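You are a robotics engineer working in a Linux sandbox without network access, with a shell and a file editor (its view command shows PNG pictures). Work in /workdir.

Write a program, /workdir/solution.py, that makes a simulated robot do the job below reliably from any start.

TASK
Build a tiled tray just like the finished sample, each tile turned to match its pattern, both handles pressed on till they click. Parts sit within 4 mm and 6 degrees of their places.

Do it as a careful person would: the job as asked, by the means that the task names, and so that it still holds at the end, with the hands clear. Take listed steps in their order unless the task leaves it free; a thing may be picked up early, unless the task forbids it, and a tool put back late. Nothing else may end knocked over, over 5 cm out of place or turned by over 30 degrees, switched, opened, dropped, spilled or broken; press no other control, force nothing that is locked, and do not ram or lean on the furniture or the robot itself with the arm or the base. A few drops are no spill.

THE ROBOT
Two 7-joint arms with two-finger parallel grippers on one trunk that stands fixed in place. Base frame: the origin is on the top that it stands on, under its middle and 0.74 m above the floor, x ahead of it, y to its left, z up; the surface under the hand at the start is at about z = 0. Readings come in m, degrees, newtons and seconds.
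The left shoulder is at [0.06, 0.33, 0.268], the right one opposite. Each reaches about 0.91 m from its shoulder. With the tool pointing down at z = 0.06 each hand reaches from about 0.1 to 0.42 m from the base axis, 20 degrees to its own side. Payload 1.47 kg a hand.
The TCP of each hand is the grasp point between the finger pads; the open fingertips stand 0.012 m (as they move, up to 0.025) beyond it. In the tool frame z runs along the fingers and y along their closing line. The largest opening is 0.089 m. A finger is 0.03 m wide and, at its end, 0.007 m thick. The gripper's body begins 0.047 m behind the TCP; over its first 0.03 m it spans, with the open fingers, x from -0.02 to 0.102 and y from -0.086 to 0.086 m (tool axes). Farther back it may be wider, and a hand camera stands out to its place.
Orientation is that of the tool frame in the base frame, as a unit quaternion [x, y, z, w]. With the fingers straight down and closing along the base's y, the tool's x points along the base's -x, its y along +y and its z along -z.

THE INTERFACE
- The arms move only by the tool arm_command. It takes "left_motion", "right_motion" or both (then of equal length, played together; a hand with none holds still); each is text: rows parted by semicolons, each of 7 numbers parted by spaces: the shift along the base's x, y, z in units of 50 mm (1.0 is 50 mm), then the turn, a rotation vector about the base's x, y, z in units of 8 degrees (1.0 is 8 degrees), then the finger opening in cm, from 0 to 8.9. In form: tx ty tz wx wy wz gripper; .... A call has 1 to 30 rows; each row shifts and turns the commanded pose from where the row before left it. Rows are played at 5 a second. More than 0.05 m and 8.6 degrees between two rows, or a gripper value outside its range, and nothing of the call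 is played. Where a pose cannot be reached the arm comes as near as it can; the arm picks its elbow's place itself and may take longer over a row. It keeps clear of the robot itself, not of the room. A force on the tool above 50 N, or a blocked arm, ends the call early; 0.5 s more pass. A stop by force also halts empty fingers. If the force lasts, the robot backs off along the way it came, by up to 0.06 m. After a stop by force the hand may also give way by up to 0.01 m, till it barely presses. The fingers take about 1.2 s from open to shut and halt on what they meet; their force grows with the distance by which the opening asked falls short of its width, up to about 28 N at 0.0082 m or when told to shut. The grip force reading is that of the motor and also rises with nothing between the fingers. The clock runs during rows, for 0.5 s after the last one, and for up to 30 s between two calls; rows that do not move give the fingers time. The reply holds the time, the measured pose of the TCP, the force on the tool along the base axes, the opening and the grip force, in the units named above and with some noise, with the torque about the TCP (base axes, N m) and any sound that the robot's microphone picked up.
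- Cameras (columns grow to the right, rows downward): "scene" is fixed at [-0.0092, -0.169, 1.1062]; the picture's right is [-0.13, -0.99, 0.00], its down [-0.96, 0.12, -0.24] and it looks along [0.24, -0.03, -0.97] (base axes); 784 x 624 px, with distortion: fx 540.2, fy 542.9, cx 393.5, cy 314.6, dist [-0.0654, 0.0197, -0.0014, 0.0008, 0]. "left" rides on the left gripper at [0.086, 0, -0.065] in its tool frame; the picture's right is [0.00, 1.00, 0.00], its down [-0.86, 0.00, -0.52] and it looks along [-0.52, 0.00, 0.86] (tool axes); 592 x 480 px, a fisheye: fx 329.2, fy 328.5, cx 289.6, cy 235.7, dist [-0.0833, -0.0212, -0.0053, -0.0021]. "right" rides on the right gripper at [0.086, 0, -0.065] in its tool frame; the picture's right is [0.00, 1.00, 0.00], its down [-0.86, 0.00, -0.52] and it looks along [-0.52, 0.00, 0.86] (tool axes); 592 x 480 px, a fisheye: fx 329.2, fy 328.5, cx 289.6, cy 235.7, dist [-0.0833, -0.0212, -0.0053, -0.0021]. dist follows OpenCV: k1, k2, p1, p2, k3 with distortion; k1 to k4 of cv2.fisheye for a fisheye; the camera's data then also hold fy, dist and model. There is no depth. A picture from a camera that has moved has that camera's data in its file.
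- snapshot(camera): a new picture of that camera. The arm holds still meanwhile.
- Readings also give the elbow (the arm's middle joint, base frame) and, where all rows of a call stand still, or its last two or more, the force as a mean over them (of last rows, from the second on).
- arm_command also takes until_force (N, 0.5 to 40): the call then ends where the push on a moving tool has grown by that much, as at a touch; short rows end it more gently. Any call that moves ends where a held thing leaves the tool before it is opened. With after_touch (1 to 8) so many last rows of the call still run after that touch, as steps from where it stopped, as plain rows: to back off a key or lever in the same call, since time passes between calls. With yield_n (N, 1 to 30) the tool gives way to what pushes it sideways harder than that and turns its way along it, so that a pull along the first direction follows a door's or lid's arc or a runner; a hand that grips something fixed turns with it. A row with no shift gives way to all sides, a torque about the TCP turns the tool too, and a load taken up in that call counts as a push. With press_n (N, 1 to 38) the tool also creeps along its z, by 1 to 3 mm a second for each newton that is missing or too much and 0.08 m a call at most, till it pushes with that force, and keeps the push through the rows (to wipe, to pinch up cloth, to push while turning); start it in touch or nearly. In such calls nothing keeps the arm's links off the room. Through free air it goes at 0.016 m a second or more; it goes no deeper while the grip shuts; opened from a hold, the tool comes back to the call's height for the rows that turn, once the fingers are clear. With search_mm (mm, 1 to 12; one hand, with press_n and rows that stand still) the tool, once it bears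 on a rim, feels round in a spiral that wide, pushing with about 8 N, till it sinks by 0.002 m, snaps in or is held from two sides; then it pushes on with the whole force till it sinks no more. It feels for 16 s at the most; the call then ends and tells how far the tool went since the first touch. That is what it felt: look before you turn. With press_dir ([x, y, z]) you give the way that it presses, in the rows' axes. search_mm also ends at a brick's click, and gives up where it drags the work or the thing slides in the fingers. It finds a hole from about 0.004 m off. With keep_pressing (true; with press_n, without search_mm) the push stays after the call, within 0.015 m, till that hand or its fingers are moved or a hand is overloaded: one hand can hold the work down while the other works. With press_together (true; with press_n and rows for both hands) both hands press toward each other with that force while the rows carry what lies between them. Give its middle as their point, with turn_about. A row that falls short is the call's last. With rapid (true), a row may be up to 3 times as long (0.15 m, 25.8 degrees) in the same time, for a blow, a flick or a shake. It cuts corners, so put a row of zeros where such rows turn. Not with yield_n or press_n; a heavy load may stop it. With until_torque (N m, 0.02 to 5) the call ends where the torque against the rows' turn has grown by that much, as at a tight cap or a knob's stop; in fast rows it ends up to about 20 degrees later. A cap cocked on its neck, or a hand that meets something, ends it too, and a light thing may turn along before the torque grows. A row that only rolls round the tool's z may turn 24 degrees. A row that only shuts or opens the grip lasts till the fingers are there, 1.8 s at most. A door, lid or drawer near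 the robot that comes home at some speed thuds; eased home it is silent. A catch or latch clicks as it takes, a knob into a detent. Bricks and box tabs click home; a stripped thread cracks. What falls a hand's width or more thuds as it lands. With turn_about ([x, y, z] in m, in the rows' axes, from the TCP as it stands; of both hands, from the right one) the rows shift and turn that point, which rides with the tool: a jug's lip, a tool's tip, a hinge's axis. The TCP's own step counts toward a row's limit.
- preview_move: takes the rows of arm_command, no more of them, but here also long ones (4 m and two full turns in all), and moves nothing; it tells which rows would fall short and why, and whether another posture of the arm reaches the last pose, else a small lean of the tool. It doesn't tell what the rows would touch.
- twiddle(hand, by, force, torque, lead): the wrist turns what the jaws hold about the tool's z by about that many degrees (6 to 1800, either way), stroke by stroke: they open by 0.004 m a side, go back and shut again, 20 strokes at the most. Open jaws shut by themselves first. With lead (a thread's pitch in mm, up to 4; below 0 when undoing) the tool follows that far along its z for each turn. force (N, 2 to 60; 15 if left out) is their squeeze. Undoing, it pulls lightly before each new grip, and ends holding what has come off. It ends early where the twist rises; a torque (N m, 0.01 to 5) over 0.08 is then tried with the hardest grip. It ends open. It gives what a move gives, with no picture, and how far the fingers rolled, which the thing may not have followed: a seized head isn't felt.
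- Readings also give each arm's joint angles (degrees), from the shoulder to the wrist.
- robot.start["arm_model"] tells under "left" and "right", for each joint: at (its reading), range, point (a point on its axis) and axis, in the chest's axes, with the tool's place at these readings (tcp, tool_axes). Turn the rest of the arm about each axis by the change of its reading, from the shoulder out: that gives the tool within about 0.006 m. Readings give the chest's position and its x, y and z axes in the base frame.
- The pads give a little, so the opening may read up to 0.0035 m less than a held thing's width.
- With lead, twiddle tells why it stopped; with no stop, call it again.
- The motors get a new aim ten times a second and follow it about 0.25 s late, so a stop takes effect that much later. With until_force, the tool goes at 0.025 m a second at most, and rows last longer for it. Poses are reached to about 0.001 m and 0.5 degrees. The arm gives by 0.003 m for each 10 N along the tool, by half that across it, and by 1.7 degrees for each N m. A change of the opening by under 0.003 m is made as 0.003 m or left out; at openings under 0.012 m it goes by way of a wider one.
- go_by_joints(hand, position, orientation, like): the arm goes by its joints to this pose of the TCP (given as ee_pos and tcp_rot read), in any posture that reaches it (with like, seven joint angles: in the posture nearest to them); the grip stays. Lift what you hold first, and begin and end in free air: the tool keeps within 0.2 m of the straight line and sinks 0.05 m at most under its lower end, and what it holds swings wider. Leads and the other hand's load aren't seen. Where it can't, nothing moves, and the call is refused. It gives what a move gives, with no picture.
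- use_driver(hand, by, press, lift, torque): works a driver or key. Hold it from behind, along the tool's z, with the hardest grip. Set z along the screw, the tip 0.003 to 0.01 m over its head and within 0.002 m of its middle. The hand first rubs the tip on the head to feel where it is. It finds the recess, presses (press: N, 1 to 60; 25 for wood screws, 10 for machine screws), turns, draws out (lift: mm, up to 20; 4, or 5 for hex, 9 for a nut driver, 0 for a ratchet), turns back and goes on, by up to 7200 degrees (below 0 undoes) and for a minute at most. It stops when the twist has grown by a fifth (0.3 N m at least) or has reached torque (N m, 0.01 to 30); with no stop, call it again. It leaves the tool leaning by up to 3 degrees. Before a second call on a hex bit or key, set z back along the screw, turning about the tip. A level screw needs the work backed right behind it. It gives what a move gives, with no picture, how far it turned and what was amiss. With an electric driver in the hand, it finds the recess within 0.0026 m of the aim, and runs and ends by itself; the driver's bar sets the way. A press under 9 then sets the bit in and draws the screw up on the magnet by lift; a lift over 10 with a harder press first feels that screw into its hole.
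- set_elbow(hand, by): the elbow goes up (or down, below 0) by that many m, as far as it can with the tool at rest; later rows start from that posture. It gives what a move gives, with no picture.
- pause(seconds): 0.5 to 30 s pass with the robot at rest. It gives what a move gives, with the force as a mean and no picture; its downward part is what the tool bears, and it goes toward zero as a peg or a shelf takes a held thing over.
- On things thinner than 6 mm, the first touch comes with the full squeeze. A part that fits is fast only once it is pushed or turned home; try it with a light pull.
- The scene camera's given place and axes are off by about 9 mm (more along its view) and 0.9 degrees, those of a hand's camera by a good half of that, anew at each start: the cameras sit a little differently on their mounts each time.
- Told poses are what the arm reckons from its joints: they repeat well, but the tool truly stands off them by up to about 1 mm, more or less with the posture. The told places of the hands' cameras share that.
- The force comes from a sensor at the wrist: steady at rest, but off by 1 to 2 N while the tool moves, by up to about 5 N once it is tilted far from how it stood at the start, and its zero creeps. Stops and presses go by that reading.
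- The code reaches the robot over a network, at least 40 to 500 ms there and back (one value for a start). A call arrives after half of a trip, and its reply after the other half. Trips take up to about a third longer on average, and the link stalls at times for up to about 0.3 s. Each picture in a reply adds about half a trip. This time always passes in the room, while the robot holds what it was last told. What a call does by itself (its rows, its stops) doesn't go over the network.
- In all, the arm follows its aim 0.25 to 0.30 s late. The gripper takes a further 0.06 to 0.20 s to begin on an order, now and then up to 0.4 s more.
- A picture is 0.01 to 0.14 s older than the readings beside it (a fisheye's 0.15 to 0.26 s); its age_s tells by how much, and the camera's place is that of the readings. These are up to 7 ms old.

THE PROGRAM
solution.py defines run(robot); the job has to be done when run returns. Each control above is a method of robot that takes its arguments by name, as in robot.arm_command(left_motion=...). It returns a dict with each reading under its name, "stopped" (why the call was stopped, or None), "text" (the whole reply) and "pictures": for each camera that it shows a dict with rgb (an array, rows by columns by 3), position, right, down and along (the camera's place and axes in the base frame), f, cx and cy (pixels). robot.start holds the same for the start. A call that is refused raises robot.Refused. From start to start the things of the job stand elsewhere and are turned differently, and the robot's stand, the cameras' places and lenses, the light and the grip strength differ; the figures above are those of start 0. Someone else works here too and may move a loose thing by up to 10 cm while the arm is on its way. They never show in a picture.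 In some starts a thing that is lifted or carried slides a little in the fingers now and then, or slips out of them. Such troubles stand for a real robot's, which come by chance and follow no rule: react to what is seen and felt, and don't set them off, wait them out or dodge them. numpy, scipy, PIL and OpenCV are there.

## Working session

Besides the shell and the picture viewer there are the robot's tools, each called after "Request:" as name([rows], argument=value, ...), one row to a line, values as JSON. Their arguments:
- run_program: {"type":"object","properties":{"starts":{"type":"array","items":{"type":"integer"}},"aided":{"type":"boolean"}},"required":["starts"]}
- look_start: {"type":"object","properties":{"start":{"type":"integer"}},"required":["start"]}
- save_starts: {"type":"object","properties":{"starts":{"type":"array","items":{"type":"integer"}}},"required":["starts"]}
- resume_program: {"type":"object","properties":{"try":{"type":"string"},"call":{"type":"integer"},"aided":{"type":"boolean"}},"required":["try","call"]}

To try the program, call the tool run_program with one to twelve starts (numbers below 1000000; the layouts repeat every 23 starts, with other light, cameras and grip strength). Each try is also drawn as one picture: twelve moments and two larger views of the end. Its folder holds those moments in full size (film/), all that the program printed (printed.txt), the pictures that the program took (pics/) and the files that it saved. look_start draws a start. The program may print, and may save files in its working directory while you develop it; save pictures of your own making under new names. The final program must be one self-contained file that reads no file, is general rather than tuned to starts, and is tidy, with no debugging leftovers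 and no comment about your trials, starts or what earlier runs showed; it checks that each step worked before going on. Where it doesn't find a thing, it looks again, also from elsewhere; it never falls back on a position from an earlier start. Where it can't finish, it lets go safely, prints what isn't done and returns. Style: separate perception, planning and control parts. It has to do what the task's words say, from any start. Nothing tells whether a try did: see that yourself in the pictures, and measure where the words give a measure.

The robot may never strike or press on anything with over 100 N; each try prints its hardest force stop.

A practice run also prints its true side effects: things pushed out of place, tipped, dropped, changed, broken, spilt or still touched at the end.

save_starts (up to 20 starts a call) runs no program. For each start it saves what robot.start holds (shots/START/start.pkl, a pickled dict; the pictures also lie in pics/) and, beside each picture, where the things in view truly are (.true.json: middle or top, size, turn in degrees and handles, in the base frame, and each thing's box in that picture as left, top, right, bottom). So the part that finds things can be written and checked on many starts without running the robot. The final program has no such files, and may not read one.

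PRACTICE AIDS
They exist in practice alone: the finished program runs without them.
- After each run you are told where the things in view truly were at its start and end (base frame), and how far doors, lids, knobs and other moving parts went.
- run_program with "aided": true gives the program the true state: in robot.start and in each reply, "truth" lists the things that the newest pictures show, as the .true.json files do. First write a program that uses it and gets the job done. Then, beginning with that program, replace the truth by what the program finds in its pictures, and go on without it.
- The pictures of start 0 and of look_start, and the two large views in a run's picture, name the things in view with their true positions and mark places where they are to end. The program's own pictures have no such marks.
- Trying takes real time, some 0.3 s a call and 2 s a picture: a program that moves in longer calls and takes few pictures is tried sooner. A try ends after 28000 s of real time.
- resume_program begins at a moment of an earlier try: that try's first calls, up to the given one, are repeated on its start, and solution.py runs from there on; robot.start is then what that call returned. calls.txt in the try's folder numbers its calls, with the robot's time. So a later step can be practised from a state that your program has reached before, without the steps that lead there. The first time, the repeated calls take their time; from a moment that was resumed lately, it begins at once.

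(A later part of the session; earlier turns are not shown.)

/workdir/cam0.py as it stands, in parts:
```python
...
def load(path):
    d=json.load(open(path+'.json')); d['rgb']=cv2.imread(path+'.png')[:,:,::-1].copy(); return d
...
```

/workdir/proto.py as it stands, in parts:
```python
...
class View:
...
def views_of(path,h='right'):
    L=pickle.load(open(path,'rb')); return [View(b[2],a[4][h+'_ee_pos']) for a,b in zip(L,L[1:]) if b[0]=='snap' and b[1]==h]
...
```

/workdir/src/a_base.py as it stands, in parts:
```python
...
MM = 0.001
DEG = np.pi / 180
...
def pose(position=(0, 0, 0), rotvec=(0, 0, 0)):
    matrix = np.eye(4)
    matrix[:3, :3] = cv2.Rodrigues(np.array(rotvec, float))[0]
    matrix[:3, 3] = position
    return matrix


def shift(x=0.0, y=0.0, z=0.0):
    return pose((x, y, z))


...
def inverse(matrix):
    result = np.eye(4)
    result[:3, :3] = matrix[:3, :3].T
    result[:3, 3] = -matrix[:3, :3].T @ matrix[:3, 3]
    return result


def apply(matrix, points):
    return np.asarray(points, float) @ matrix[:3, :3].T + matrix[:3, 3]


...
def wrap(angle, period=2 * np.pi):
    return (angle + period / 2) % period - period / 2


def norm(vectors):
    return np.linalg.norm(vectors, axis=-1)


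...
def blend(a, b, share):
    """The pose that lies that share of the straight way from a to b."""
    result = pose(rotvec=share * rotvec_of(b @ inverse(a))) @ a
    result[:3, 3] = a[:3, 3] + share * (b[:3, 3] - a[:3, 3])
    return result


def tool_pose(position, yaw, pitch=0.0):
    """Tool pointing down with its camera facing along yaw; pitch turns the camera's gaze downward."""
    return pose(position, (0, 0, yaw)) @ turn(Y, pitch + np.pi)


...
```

View /workdir/view/a.jpg

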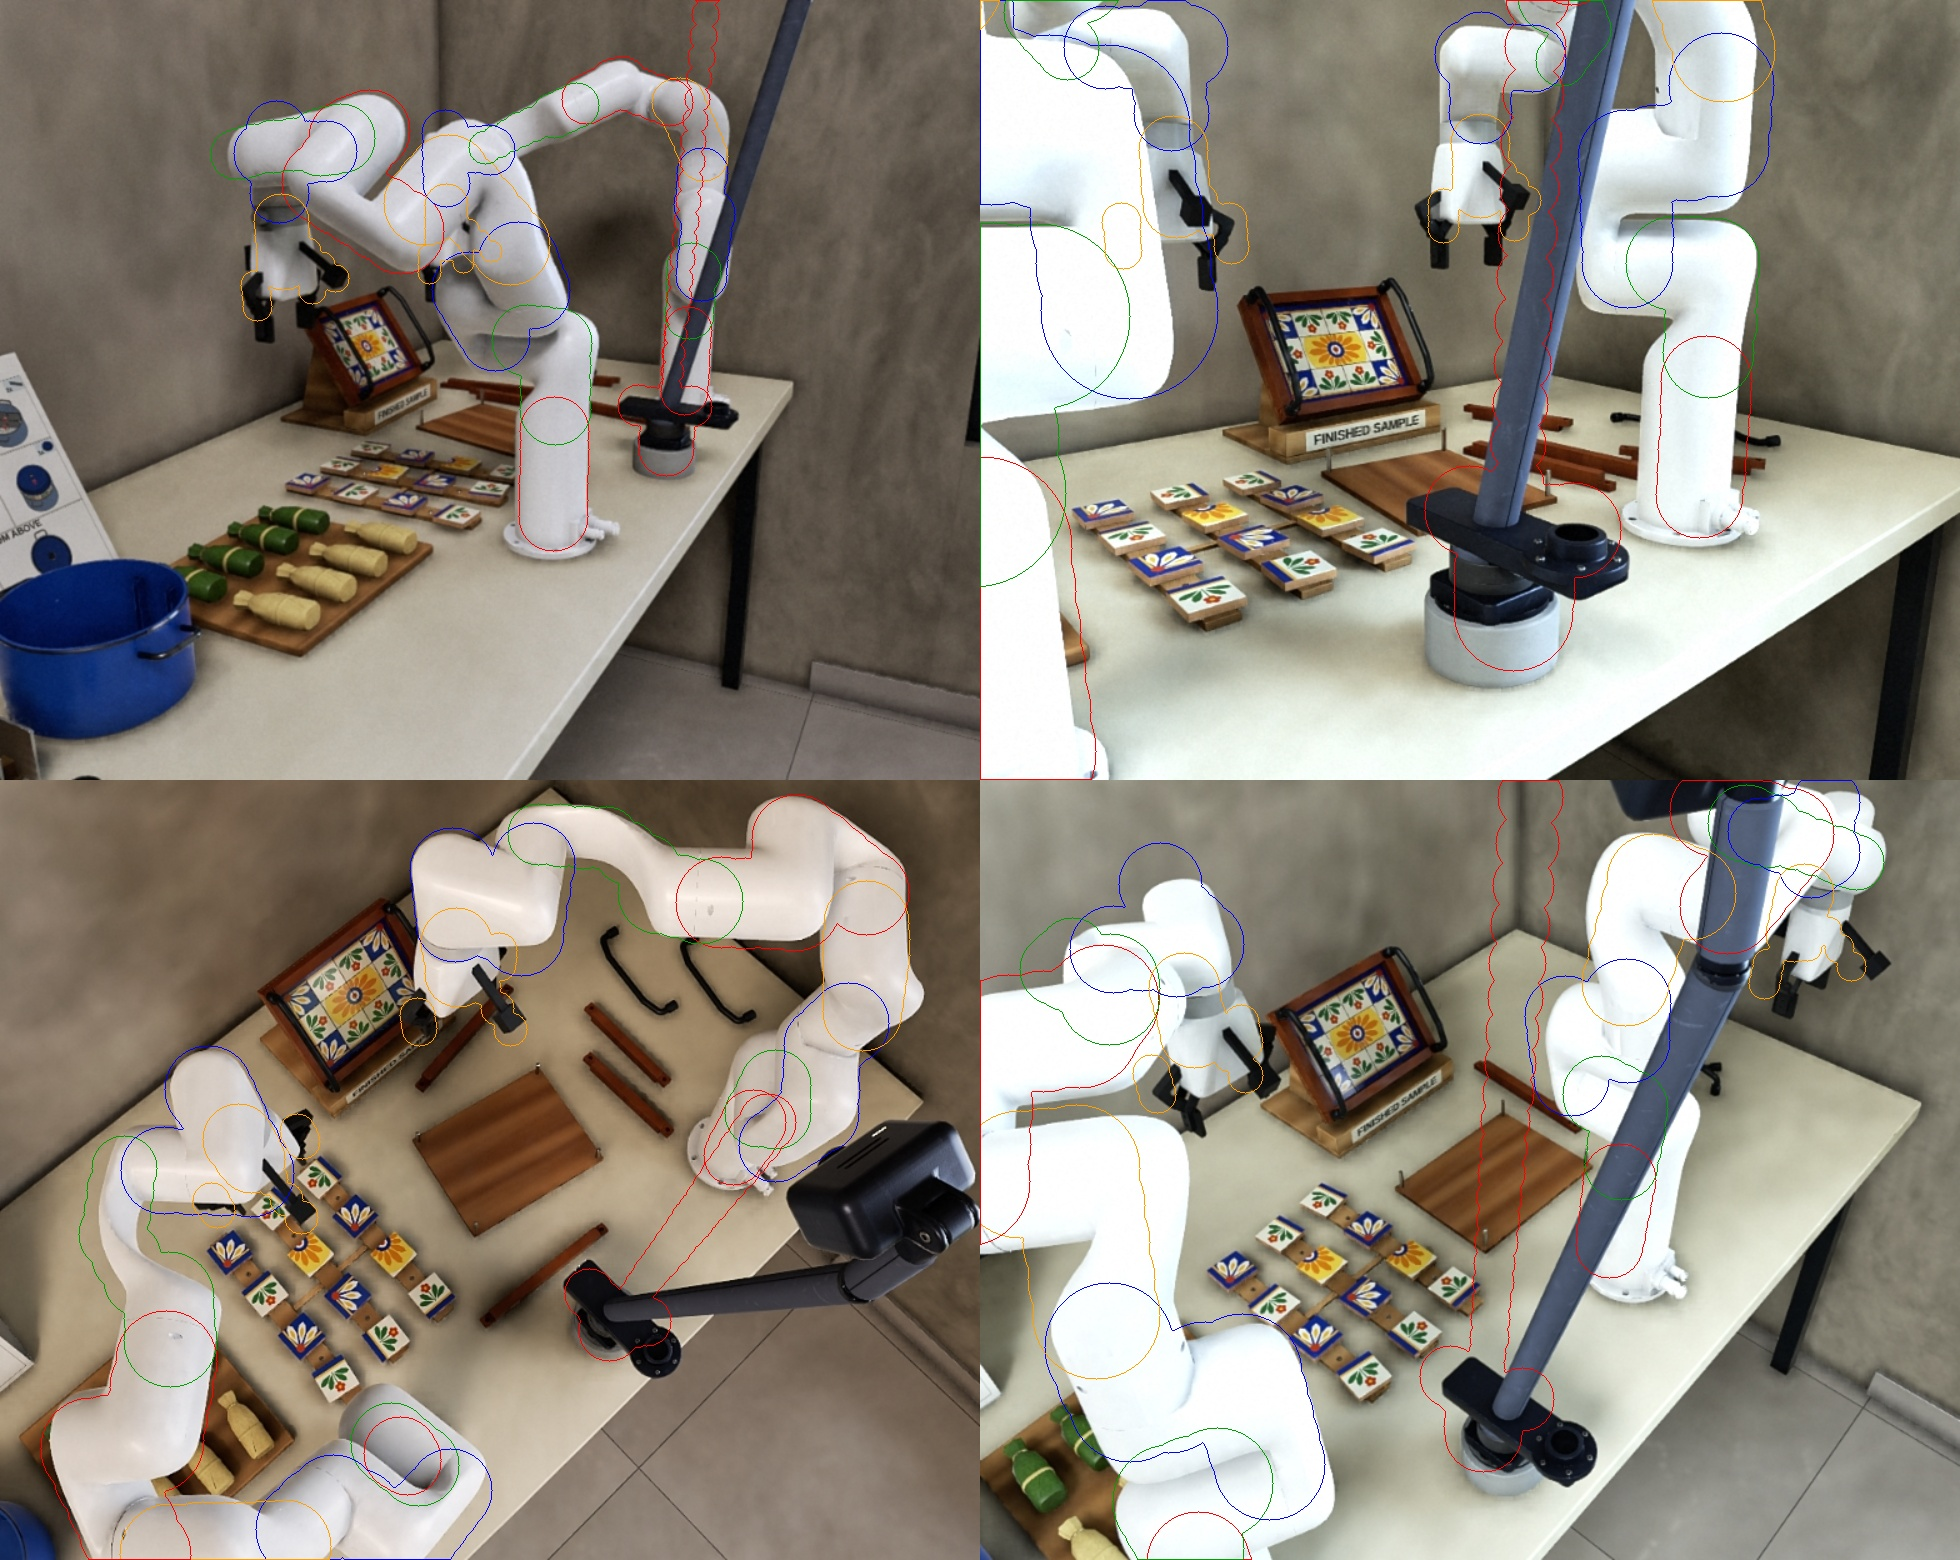

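```bash
cd /workdir && cat > src/d_arm.py <<'E'
# ======================================================================================
# Planning: the arms and the room they move in
# ======================================================================================

def rotations(axis, angles):
    cross = np.cross(np.eye(3), axis)
    angles = np.asarray(angles)[..., None, None]
    return np.eye(3) + np.sin(angles) * cross + (1 - np.cos(angles)) * cross @ cross


def rotate(matrices, vectors):
    return (matrices @ np.asarray(vectors)[..., None])[..., 0]


def unrotate(matrices, vectors):
    return rotate(np.swapaxes(matrices, -1, -2), vectors)


def dot(a, b):
    return np.sum(a * b, -1)


def angle_about(axis, a, b):
    """The turn about an axis that takes a toward b."""
    return np.arctan2(dot(axis, np.cross(a, b)), dot(a, b) - dot(a, axis) * dot(b, axis))


def angles_giving(axis, a, b, product):
    """Both turns of a about an axis after which its dot product with b is as asked (nan if none)."""
    along = dot(a, axis) * dot(b, axis)
    with np.errstate(invalid="ignore", divide="ignore"):
        spread = np.arccos((product - along) / (norm(np.cross(axis, a)) * norm(np.cross(axis, b))))
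    return angle_about(axis, a, b) + spread, angle_about(axis, a, b) - spread


def beads(radius, *corners, step=0.04):
    """Spheres (x, y, z, radius) strung along a polyline."""
    corners = np.array(corners, float)
    lines = [np.linspace(a, b, int(norm(b - a) / step) + 1, endpoint=False) for a, b in zip(corners, corners[1:])]
    centres = np.vstack(lines + [corners[-1:]])
    return np.c_[centres, np.full(len(centres), radius)]


def moved_spheres(matrix, spheres):
    return np.c_[apply(matrix, spheres[:, :3]), spheres[:, 3]]


def fingertip(opening):
    """How far the fingertips stand beyond the TCP: the fingers swing on links."""
    return np.sqrt(0.055 ** 2 - (opening / 2 - 0.009) ** 2) - 0.0293


def hand_spheres(opening):
    """Gripper and camera in the tool frame, without the flat ends of the fingers."""
    tip, half = fingertip(opening), opening / 2
    parts = [beads(0.041, (0, 0, -0.15), (0, 0, -0.085)), beads(0.021, (0.045, 0, -0.105), (0.088, 0, -0.07))]
    for side in (1, -1):
        parts += [beads(0.02, (0, side * 0.04, -0.088), (0, side * (half + 0.023), tip - 0.063), step=0.02),
                  beads(0.016, (0, side * (half + 0.006), tip - 0.035))]
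    return np.vstack(parts)


class Arm:
    """Kinematics of one arm. Links and axes are those of the right arm folded up; the left one mirrors it."""

    FOLDED = np.array([0, 0, 0, np.pi, 0, 0, 0])
    POINTS = np.array([(0, 0, .268), (0, 0, .268), (0, 0, .561), (.0525, 0, .561), (.13, 0, .2185),
                       (.13, 0, .2185), (.206, 0, .1215)])
    TOOL = pose((.206, 0, -.0285), X * np.pi)
    LINKS = (beads(.048, (0, 0, .05), (0, 0, .15)),
             beads(.048, (0, 0, .19), (0, 0, .268), (0, .04, .268)),
             beads(.047, (0, .085, .268), (0, .085, .375), (0, 0, .385), (0, 0, .44)),
             beads(.046, (0, 0, .48), (.0525, 0, .561), (.0525, -.04, .561)),
             beads(.045, (.0525, -.08, .561), (.13, -.08, .48), (.13, 0, .48), (.13, 0, .42)),
             np.vstack([beads(.042, (.13, 0, .385), (.13, -.01, .35)),
                        beads(.033, (.13, -.04, .335), (.13, -.07, .29), (.13, -.072, .2185))]),
             beads(.043, (.13, -.035, .2185), (.13, .04, .2185), (.206, 0, .2185), (.206, 0, .16)))
    LIMIT_MARGIN = 7 * DEG

    def __init__(self, side, model):
        self.side = side
        mirror = 1 if side == "right" else -1
        self.base = np.array([*model["point"][0][:2], 0.0])
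        self.axes = np.array([Z * mirror, Y, Z * mirror, Y, -Z * mirror, Y, -Z * mirror])
        self.points = self.POINTS + self.base
        self.tool = shift(*self.base) @ self.TOOL
        self.links = [moved_spheres(shift(*self.base), link * [1, mirror, 1, 1]) for link in self.LINKS]
        self.low, self.high = np.array(model["range"]).T * DEG + [[self.LIMIT_MARGIN], [-self.LIMIT_MARGIN]]

    def frames(self, postures):
        """How each link is moved from the folded arm: [..., 8, 4, 4]."""
        postures = np.asarray(postures) - self.FOLDED
        frames = [np.broadcast_to(np.eye(4), postures.shape[:-1] + (4, 4))]
        for joint, (axis, point) in enumerate(zip(self.axes, self.points)):
            step = frames[0].copy()
            step[..., :3, :3] = rotations(axis, postures[..., joint])
            step[..., :3, 3] = point - step[..., :3, :3] @ point
            frames.append(frames[-1] @ step)
        return np.stack(frames, -3)

    def tool_poses(self, postures):
        return self.frames(postures)[..., 7, :, :] @ self.tool

    def spheres(self, postures, hand):
        """Centres [..., n, 3], radii and link numbers of the arm with the given spheres on its tool."""
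        links = self.links + [moved_spheres(self.tool, hand)]
        frames = self.frames(postures)
        centres = [link[:, :3] @ np.swapaxes(frames[..., i, :3, :3], -1, -2) + frames[..., i, None, :3, 3]
                   for i, link in enumerate(links)]
        numbers = np.repeat(np.arange(8), [len(link) for link in links])
        return np.concatenate(centres, -2), np.vstack(links)[:, 3], numbers

    def postures(self, tool):
        """Postures within the joints' ranges that reach a pose, in closed form for a sweep of the last joint."""
        axes, shoulder, elbow, wrist = self.axes, self.points[0], self.points[3], self.points[4]
        roll = np.tile(np.linspace(self.low[6], self.high[6], 57), 4)
        first, second = np.repeat([[0, 0, 1, 1], [0, 1, 0, 1]], 57, axis=1)
        moved = tool @ inverse(self.tool)
        wrist_turn = moved[:3, :3] @ rotations(axes[6], -roll)
        centre = apply(moved, self.points[6]) + rotate(wrist_turn, wrist - self.points[6])
        fore, upper = wrist - elbow, shoulder - elbow
        bend = angles_giving(axes[3], fore, upper, (fore @ fore + upper @ upper - norm(centre - shoulder) ** 2) / 2)[1]
        from_fore = elbow - wrist + rotate(rotations(axes[3], -bend), upper)
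        from_wrist = unrotate(wrist_turn, shoulder - centre)
        twist = np.choose(first, angles_giving(axes[4], axes[5], from_fore, dot(axes[5], from_wrist)))
        nod = angle_about(axes[5], from_wrist, unrotate(rotations(axes[4], twist), from_fore))
        lower = rotations(axes[3], bend) @ rotations(axes[4], twist) @ rotations(axes[5], nod)
        upper_turn = wrist_turn @ np.swapaxes(lower, -1, -2)
        lean = np.choose(second, angles_giving(axes[1], axes[2], axes[0], rotate(upper_turn, axes[2]) @ axes[0]))
        swing = angle_about(axes[0], rotate(rotations(axes[1], lean), axes[2]), rotate(upper_turn, axes[2]))
        rest = np.swapaxes(rotations(axes[0], swing) @ rotations(axes[1], lean), -1, -2) @ upper_turn
        swivel = angle_about(axes[2], X, rotate(rest, X))
        found = wrap(np.c_[swing, lean, swivel, bend, twist, nod, roll]) + self.FOLDED
        return found[self.within_range(found)]

    def within_range(self, postures, slack=0.0):
        return ((postures >= self.low - slack - 1e-9) & (postures <= self.high + slack + 1e-9)).all(-1)

    def follow(self, postures, goal, steps=4):
        """Where postures drift when rows take the tool straight to a goal: [steps, n, 7]; nan if they fail."""
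        start, trail = self.tool_poses(postures[0]), []
        for share in np.arange(1, steps + 1) / steps:
            aim = blend(start, goal, share)
            for _ in range(2):
                frames = self.frames(postures)
                tools = frames[:, 7] @ self.tool
                axes = rotate(frames[:, :7, :3, :3], self.axes)
                points = rotate(frames[:, :7, :3, :3], self.points) + frames[:, :7, :3, 3]
                jacobian = np.concatenate([np.cross(axes, tools[:, None, :3, 3] - points), axes], -1)
                twist = np.cross(tools[:, :3, :3], aim[:3, :3], axis=-2).sum(-1) / 2
                error = np.c_[aim[:3, 3] - tools[:, :3, 3], twist]
                gram = np.swapaxes(jacobian, 1, 2) @ jacobian + 1e-5 * np.eye(6)
                postures = postures + rotate(jacobian, np.linalg.solve(gram, error[..., None])[..., 0])
            reached = norm(self.tool_poses(postures)[:, :3, 3] - aim[:3, 3]) < MM
            trail.append(np.where(reached[:, None], postures, np.nan))
        return np.array(trail)

    def awkwardness(self, postures):
        """Small for an upright elbow, an untwisted forearm and joints far from their stops."""
        elbow = apply_each(self.frames(postures)[..., 3, :, :], self.points[3])
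        room = np.minimum(postures - self.low, self.high - postures)
        return (0.5 * abs(postures[..., 2]) + 0.5 * abs(postures[..., 4]) + 3 * (0.57 - elbow[..., 2])
                + 2 * np.maximum(0.25 - room, 0).sum(-1))


def apply_each(matrices, point):
    return matrices[..., :3, :3] @ point + matrices[..., :3, 3]


MAST = np.vstack([beads(.05, (0, 0, .03), (0, 0, .05)), beads(.035, (.05, 0, .09), (-.08, 0, .09)),
                  beads(.022, (0, 0, .12), (-.2, 0, .8))])


def sphere_gaps(centres, radii, others, other_radii):
    """The least gap between two sets of spheres, for each leading index."""
    squares = (dot(centres, centres)[..., None] + dot(others, others)[..., None, :]
               - 2 * centres @ np.swapaxes(others, -1, -2))
    return (np.sqrt(np.maximum(squares, 0)) - radii[:, None] - other_radii).min((-1, -2))


def self_gaps(centres, radii, links):
    pairs = ((links <= 1, links >= 4), (links == 2, links >= 5), ((links == 3) | (links == 4), links == 7))
    gaps = [sphere_gaps(centres[..., a, :], radii[a], centres[..., b, :], radii[b]) for a, b in pairs]
    forearm = sphere_gaps(centres[..., links == 5, :], radii[links == 5], centres[..., links == 7, :], radii[links == 7])
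    return np.min(gaps + [forearm + 0.01], 0)
E
cat > k2.py <<'E'
exec(open('/workdir/src/a_base.py').read()); exec(open('/workdir/src/d_arm.py').read())
import pickle,time
np.set_printoptions(precision=1,suppress=True,linewidth=160)
S=pickle.load(open('shots/0/start.pkl','rb'))
for h in('left','right'):
    A=Arm(h,S['arm_model'][h]); q=np.array(S[h+'_joint angles'])*DEG; T=A.tool_poses(q); print(T[:3,3]*1000,S[h+'_ee_pos'])
    t=time.time(); Q=A.postures(T); print(len(Q),time.time()-t,abs(A.tool_poses(Q)-T).max(),Q[norm(Q-q).argmin()]/DEG,q/DEG)
A=Arm('left',S['arm_model']['left'])
for r in(.11,.13,.145,.17,.2,.23,.26,.3,.65,.7,.72):
  for yaw in(0,45,90,135,180,270):
    T=tool_pose(A.base+[r,0,.034],yaw*DEG); Q=A.postures(T)
    if not len(Q): print(r,yaw,'none'); continue
    g=self_gaps(*A.spheres(Q,hand_spheres(.06))); c=A.awkwardness(Q)+np.maximum(.03-g,0)*100; i=c.argmin()
    print(r,yaw,len(Q),'gap %.0f max %.0f cost %.1f'%(g[i]*1000,g.max()*1000,c[i]),Q[i]/DEG)
E
python k2.py
```

```text
[454.2 -88.5 285.3] [0.4542, -0.0887, 0.2855]
36 0.0015680789947509766 9.321428177944124e-16 [  42.2   19.7    5.7   82.1   -2.    78.3 -132. ] [  43.3   19.7    4.3   82.1   -1.5   78.3 -132.3]
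[  68.  -730.5  310.6] [0.0687, -0.7302, 0.3103]
51 0.0013492107391357422 9.769203675180638e-16 [-66.9 -16.3 -19.1 119.1  -5.4  76.3  96. ] [-79.7 -15.5  -8.  119.2  -2.2  76.1  93.1]
0.11 0 20 gap -44 max -44 cost 9.5 [ 50.9 -20.2 -34.7 173.1 153.5 -26.2  42. ]
0.11 45 20 gap 10 max 10 cost 4.2 [ 53.7 -21.1 -36.4 173.5 151.5 -26.7  90. ]
0.11 90 20 gap -10 max -10 cost 6.2 [ 50.9 -20.2 -34.7 173.1 153.5 -26.2 132. ]
0.11 135 16 gap 14 max 14 cost 4.2 [ 28.2 -15.7 -20.  171.4 166.8 -23.9 156. ]
0.11 180 20 gap 19 max 19 cost 3.2 [  50.9  -20.2  -34.7  173.1  153.5  -26.2 -138. ]
0.11 270 20 gap -10 max -10 cost 6.2 [ 50.9 -20.2 -34.7 173.1 153.5 -26.2 -48. ]
0.13 0 40 gap -25 max -25 cost 7.6 [ -58.9  -17.4   44.2  169.4 -151.6  -26.   -42. ]
0.13 45 36 gap 24 max 24 cost 2.7 [ 56.2 -16.5 -42.4 169.1 153.7 -25.6  84. ]
0.13 90 40 gap 9 max 9 cost 4.1 [ 58.9 -17.4 -44.2 169.4 151.6 -26.  132. ]
0.13 135 30 gap 32 max 32 cost 2.3 [  78.9  -29.8  -56.4  173.4  131.9  -33.8 -156. ]
0.13 180 40 gap 39 max 39 cost 2.1 [  58.9  -17.4  -44.2  169.4  151.6  -26.  -138. ]
0.13 270 40 gap 9 max 9 cost 4.1 [ 58.9 -17.4 -44.2 169.4 151.6 -26.  -48. ]
0.145 0 48 gap -11 max -11 cost 6.1 [ 66.6 -15.9 -52.7 166.6 150.4 -26.2  42. ]
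0.145 45 44 gap 35 max 35 cost 2.0 [ 64.1 -14.9 -51.2 166.3 152.5 -25.8  84. ]
0.145 90 46 gap 24 max 24 cost 2.6 [ 66.6 -15.9 -52.7 166.6 150.4 -26.2 132. ]
0.145 135 38 gap 40 max 46 cost 2.2 [  86.9  -34.   -64.8  171.9  124.8  -38.1 -150. ]
0.145 180 48 gap 54 max 54 cost 2.0 [  66.6  -15.9  -52.7  166.6  150.4  -26.2 -138. ]
0.145 270 46 gap 24 max 24 cost 2.6 [ 66.6 -15.9 -52.7 166.6 150.4 -26.2 -48. ]
0.17 0 52 gap 14 max 14 cost 3.6 [ 78.7 -12.4 -67.6 161.2 153.2 -26.   36. ]
0.17 45 52 gap 56 max 56 cost 2.0 [ 80.2 -13.5 -68.2 161.6 150.9 -26.5  84. ]
0.17 90 48 gap 49 max 49 cost 2.0 [ 78.7 -12.4 -67.6 161.2 153.2 -26.  126. ]
0.17 135 46 gap 56 max 70 cost 2.1 [  93.7  -35.2  -73.5  167.5  121.3  -40.4 -150. ]
0.17 180 52 gap 79 max 79 cost 2.0 [  78.7  -12.4  -67.6  161.2  153.2  -26.  -144. ]
0.17 270 48 gap 49 max 49 cost 2.0 [ 78.7 -12.4 -67.6 161.2 153.2 -26.  -54. ]
0.2 0 52 gap 44 max 44 cost 2.0 [ 99.8 -29.5 -82.5 160.2 126.1 -37.1  66. ]
0.2 45 48 gap 79 max 79 cost 2.0 [ 99.6 -27.1 -82.8 159.6 128.8 -35.4 108. ]
0.2 90 48 gap 79 max 79 cost 2.0 [ 99.4 -24.9 -83.2 159.1 131.5 -34.  150. ]
0.2 135 42 gap 78 max 79 cost 2.0 [ 100.9  -38.7  -82.1  162.   117.5  -44.3 -150. ]
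0.2 180 52 gap 79 max 79 cost 2.0 [  99.8  -29.5  -82.5  160.2  126.1  -37.1 -114. ]
0.2 270 48 gap 79 max 79 cost 2.0 [ 99.8 -29.5 -82.5 160.2 126.1 -37.1 -24. ]
0.23 0 60 gap 55 max 74 cost 1.6 [  46.   -34.7  -63.1  173.1  -55.1   38.3 -144. ]
0.23 45 62 gap 54 max 79 cost 1.6 [  42.4  -31.7  -58.4  173.7  -50.6   35.4 -102. ]
0.23 90 58 gap 55 max 79 cost 1.6 [ 46.  -34.7 -63.1 173.1 -55.1  38.3 -54. ]
0.23 135 62 gap 54 max 79 cost 1.6 [ 42.4 -31.7 -58.4 173.7 -50.6  35.4 -12. ]
0.23 180 60 gap 55 max 79 cost 1.6 [ 46.  -34.7 -63.1 173.1 -55.1  38.3  36. ]
0.23 270 58 gap 55 max 79 cost 1.6 [ 46.  -34.7 -63.1 173.1 -55.1  38.3 126. ]
0.26 0 76 gap 72 max 79 cost 1.2 [  41.9  -20.2  -51.8  169.5  -35.4   27.9 -156. ]
0.26 45 76 gap 68 max 79 cost 0.5 [   5.7  -14.6   -7.1  171.2   -4.5   23.4 -132. ]
0.26 90 79 gap 68 max 79 cost 0.4 [  0.  -14.6  -0.  171.2  -0.   23.3 -90. ]
0.26 135 76 gap 68 max 79 cost 0.5 [  5.7 -14.6  -7.1 171.2  -4.5  23.4 -42. ]
0.26 180 79 gap 68 max 79 cost 0.4 [  0.  -14.6   0.  171.2   0.   23.3   0. ]
0.26 270 79 gap 68 max 79 cost 0.4 [  0.  -14.6  -0.  171.2  -0.   23.3  90. ]
0.3 0 72 gap 79 max 79 cost 1.1 [  63.3  -15.9  -70.8  161.8  -33.9   27.7 -156. ]
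0.3 45 74 gap 79 max 79 cost 0.3 [  13.1   -6.9  -14.1  163.5   -4.3   23.3 -132. ]
0.3 90 77 gap 79 max 79 cost 0.1 [  0.   -6.8  -0.  163.5  -0.   23.2 -90. ]
0.3 135 74 gap 79 max 79 cost 0.3 [ 13.1  -6.9 -14.1 163.5  -4.3  23.3 -42. ]
0.3 180 77 gap 79 max 79 cost 0.1 [ -0.   -6.8   0.  163.5   0.   23.2   0. ]
0.3 270 77 gap 79 max 79 cost 0.1 [  0.   -6.8  -0.  163.5  -0.   23.2  90. ]
0.65 0 20 gap 79 max 79 cost 1.4 [ -16.8   51.1   24.    77.9  -22.5   55.7 -168. ]
0.65 45 18 gap 79 max 79 cost 0.5 [  -4.2   48.4    5.9   78.6   -5.5   53.3 -132. ]
0.65 90 23 gap 79 max 79 cost 0.4 [ -0.   48.2   0.   78.6  -0.   53.2 -90. ]
0.65 135 18 gap 79 max 79 cost 0.5 [  4.2  48.4  -5.9  78.6   5.5  53.3 -48. ]
0.65 180 23 gap 79 max 79 cost 0.4 [ 0.  48.2  0.  78.6  0.  53.2  0. ]
0.65 270 23 gap 79 max 79 cost 0.4 [-0.  48.2  0.  78.6 -0.  53.2 90. ]
0.7 0 12 gap 79 max 79 cost 1.7 [ -15.1   65.6   31.7   53.5  -31.1   67.9 -168. ]
0.7 45 18 gap 79 max 79 cost 0.8 [  -3.8   61.6    7.5   54.7   -7.4   64.1 -132. ]
0.7 90 15 gap 79 max 79 cost 0.6 [ -0.   61.4   0.   54.7  -0.   63.9 -90. ]
0.7 135 18 gap 79 max 79 cost 0.8 [  3.8  61.6  -7.5  54.7   7.4  64.1 -48. ]
0.7 180 15 gap 79 max 79 cost 0.6 [-0.  61.4  0.  54.7 -0.  63.9  0. ]
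0.7 270 15 gap 79 max 79 cost 0.6 [-0.  61.4  0.  54.7 -0.  63.9 90. ]
0.72 0 8 gap 79 max 79 cost 2.2 [ -13.6   78.4   50.    33.7  -49.7   79.5 -168. ]
0.72 45 6 gap 79 max 79 cost 1.0 [  -3.5   71.6   10.4   36.6  -10.3   72.4 -132. ]
0.72 90 13 gap 79 max 79 cost 0.8 [ -0.   71.2   0.   36.7  -0.   72.1 -90. ]
0.72 135 6 gap 79 max 79 cost 1.0 [  3.5  71.6 -10.4  36.6  10.3  72.4 -48. ]
0.72 180 13 gap 79 max 79 cost 0.8 [ 0.  71.2  0.  36.7 -0.  72.1  0. ]
0.72 270 13 gap 79 max 79 cost 0.8 [-0.  71.2  0.  36.7 -0.  72.1 90. ]
```

```bash
cd /workdir && python - <<'E'
import pickle,numpy as np
exec(open('proto.py').read().split("if __name__")[0])
V=views_of('runs/004_start0/log.pkl'); print(np.array([v.off for v in V]).T*1000)
for s in range(0,23,3):
    S=pickle.load(open(f'shots/{s}/start.pkl','rb'))
    print(s,[View(S['pictures'][h],S[h+'_ee_pos']).off*1000 for h in('left','right')])
import cv2
im=cv2.imread('runs/004_start0/pics/075_right.png'); cv2.imwrite('view/a.png',cv2.resize((255*(im/255.)**.5).astype('u1'),None,fx=2.5,fy=2.5,interpolation=cv2.INTER_CUBIC))
E
cat runs/004_start0/calls.txt | head -12
```

```text
[[-2.66 -2.3  -2.44 -2.24 -2.59 -2.48 -2.36 -2.51 -2.48 -2.4  -1.94 -2.25 -2.64 -2.29 -2.47 -2.49 -2.4  -2.73 -2.39 -2.26 -2.51 -2.51 -2.43 -2.64 -2.26 -2.66
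  -2.42 -2.43 -2.64 -2.18 -2.12 -2.64]
 [ 0.05  0.16  0.49  0.14  0.35  0.43  0.35  0.49  0.58  0.1   0.37  0.41  0.27  0.08  0.24  0.21  0.21  0.49  0.51  0.09  0.26  0.15  0.54  0.39  0.03  0.21
   0.5   0.37  0.33 -0.19  0.16  0.19]
 [ 0.1   0.18  0.08  0.29 -0.12 -0.04 -0.2   0.03  0.39  0.08  0.03  0.    0.11  0.07  0.22  0.1   0.1   0.05 -0.02  0.35  0.15  0.19  0.12  0.06  0.26 -0.13
   0.6   0.58  0.29  0.15  0.04  0.44]]
0 [array([ 0.72, -0.37, -0.74]), array([-2.62,  0.15,  0.14])]
3 [array([-0.57,  0.16, -0.46]), array([1.97, 0.47, 0.09])]
6 [array([-0.13,  0.63, -0.2 ]), array([ 0.96, -1.05,  0.21])]
9 [array([-0.55,  0.45, -0.3 ]), array([ 1.4 , -0.82,  0.34])]
12 [array([ 0.85, -0.7 , -0.27]), array([-1.87, -0.09,  0.1 ])]
15 [array([-0.1 ,  0.84, -0.53]), array([ 0.44, -1.55, -0.01])]
18 [array([ 0.41,  0.34, -0.22]), array([-0.02, -2.26,  0.38])]
21 [array([-0.86, -0.62, -0.24]), array([0.74, 1.99, 0.12])]
1 4.1 s arm_command
2 7.4 s arm_command
3 9.6 s arm_command
4 12.7 s arm_command
5 15.6 s arm_command
6 17.4 s arm_command
7 17.6 s snapshot
8 20.0 s arm_command
9 20.2 s snapshot
10 21.7 s arm_command
11 21.9 s snapshot
12 24.1 s arm_command
```

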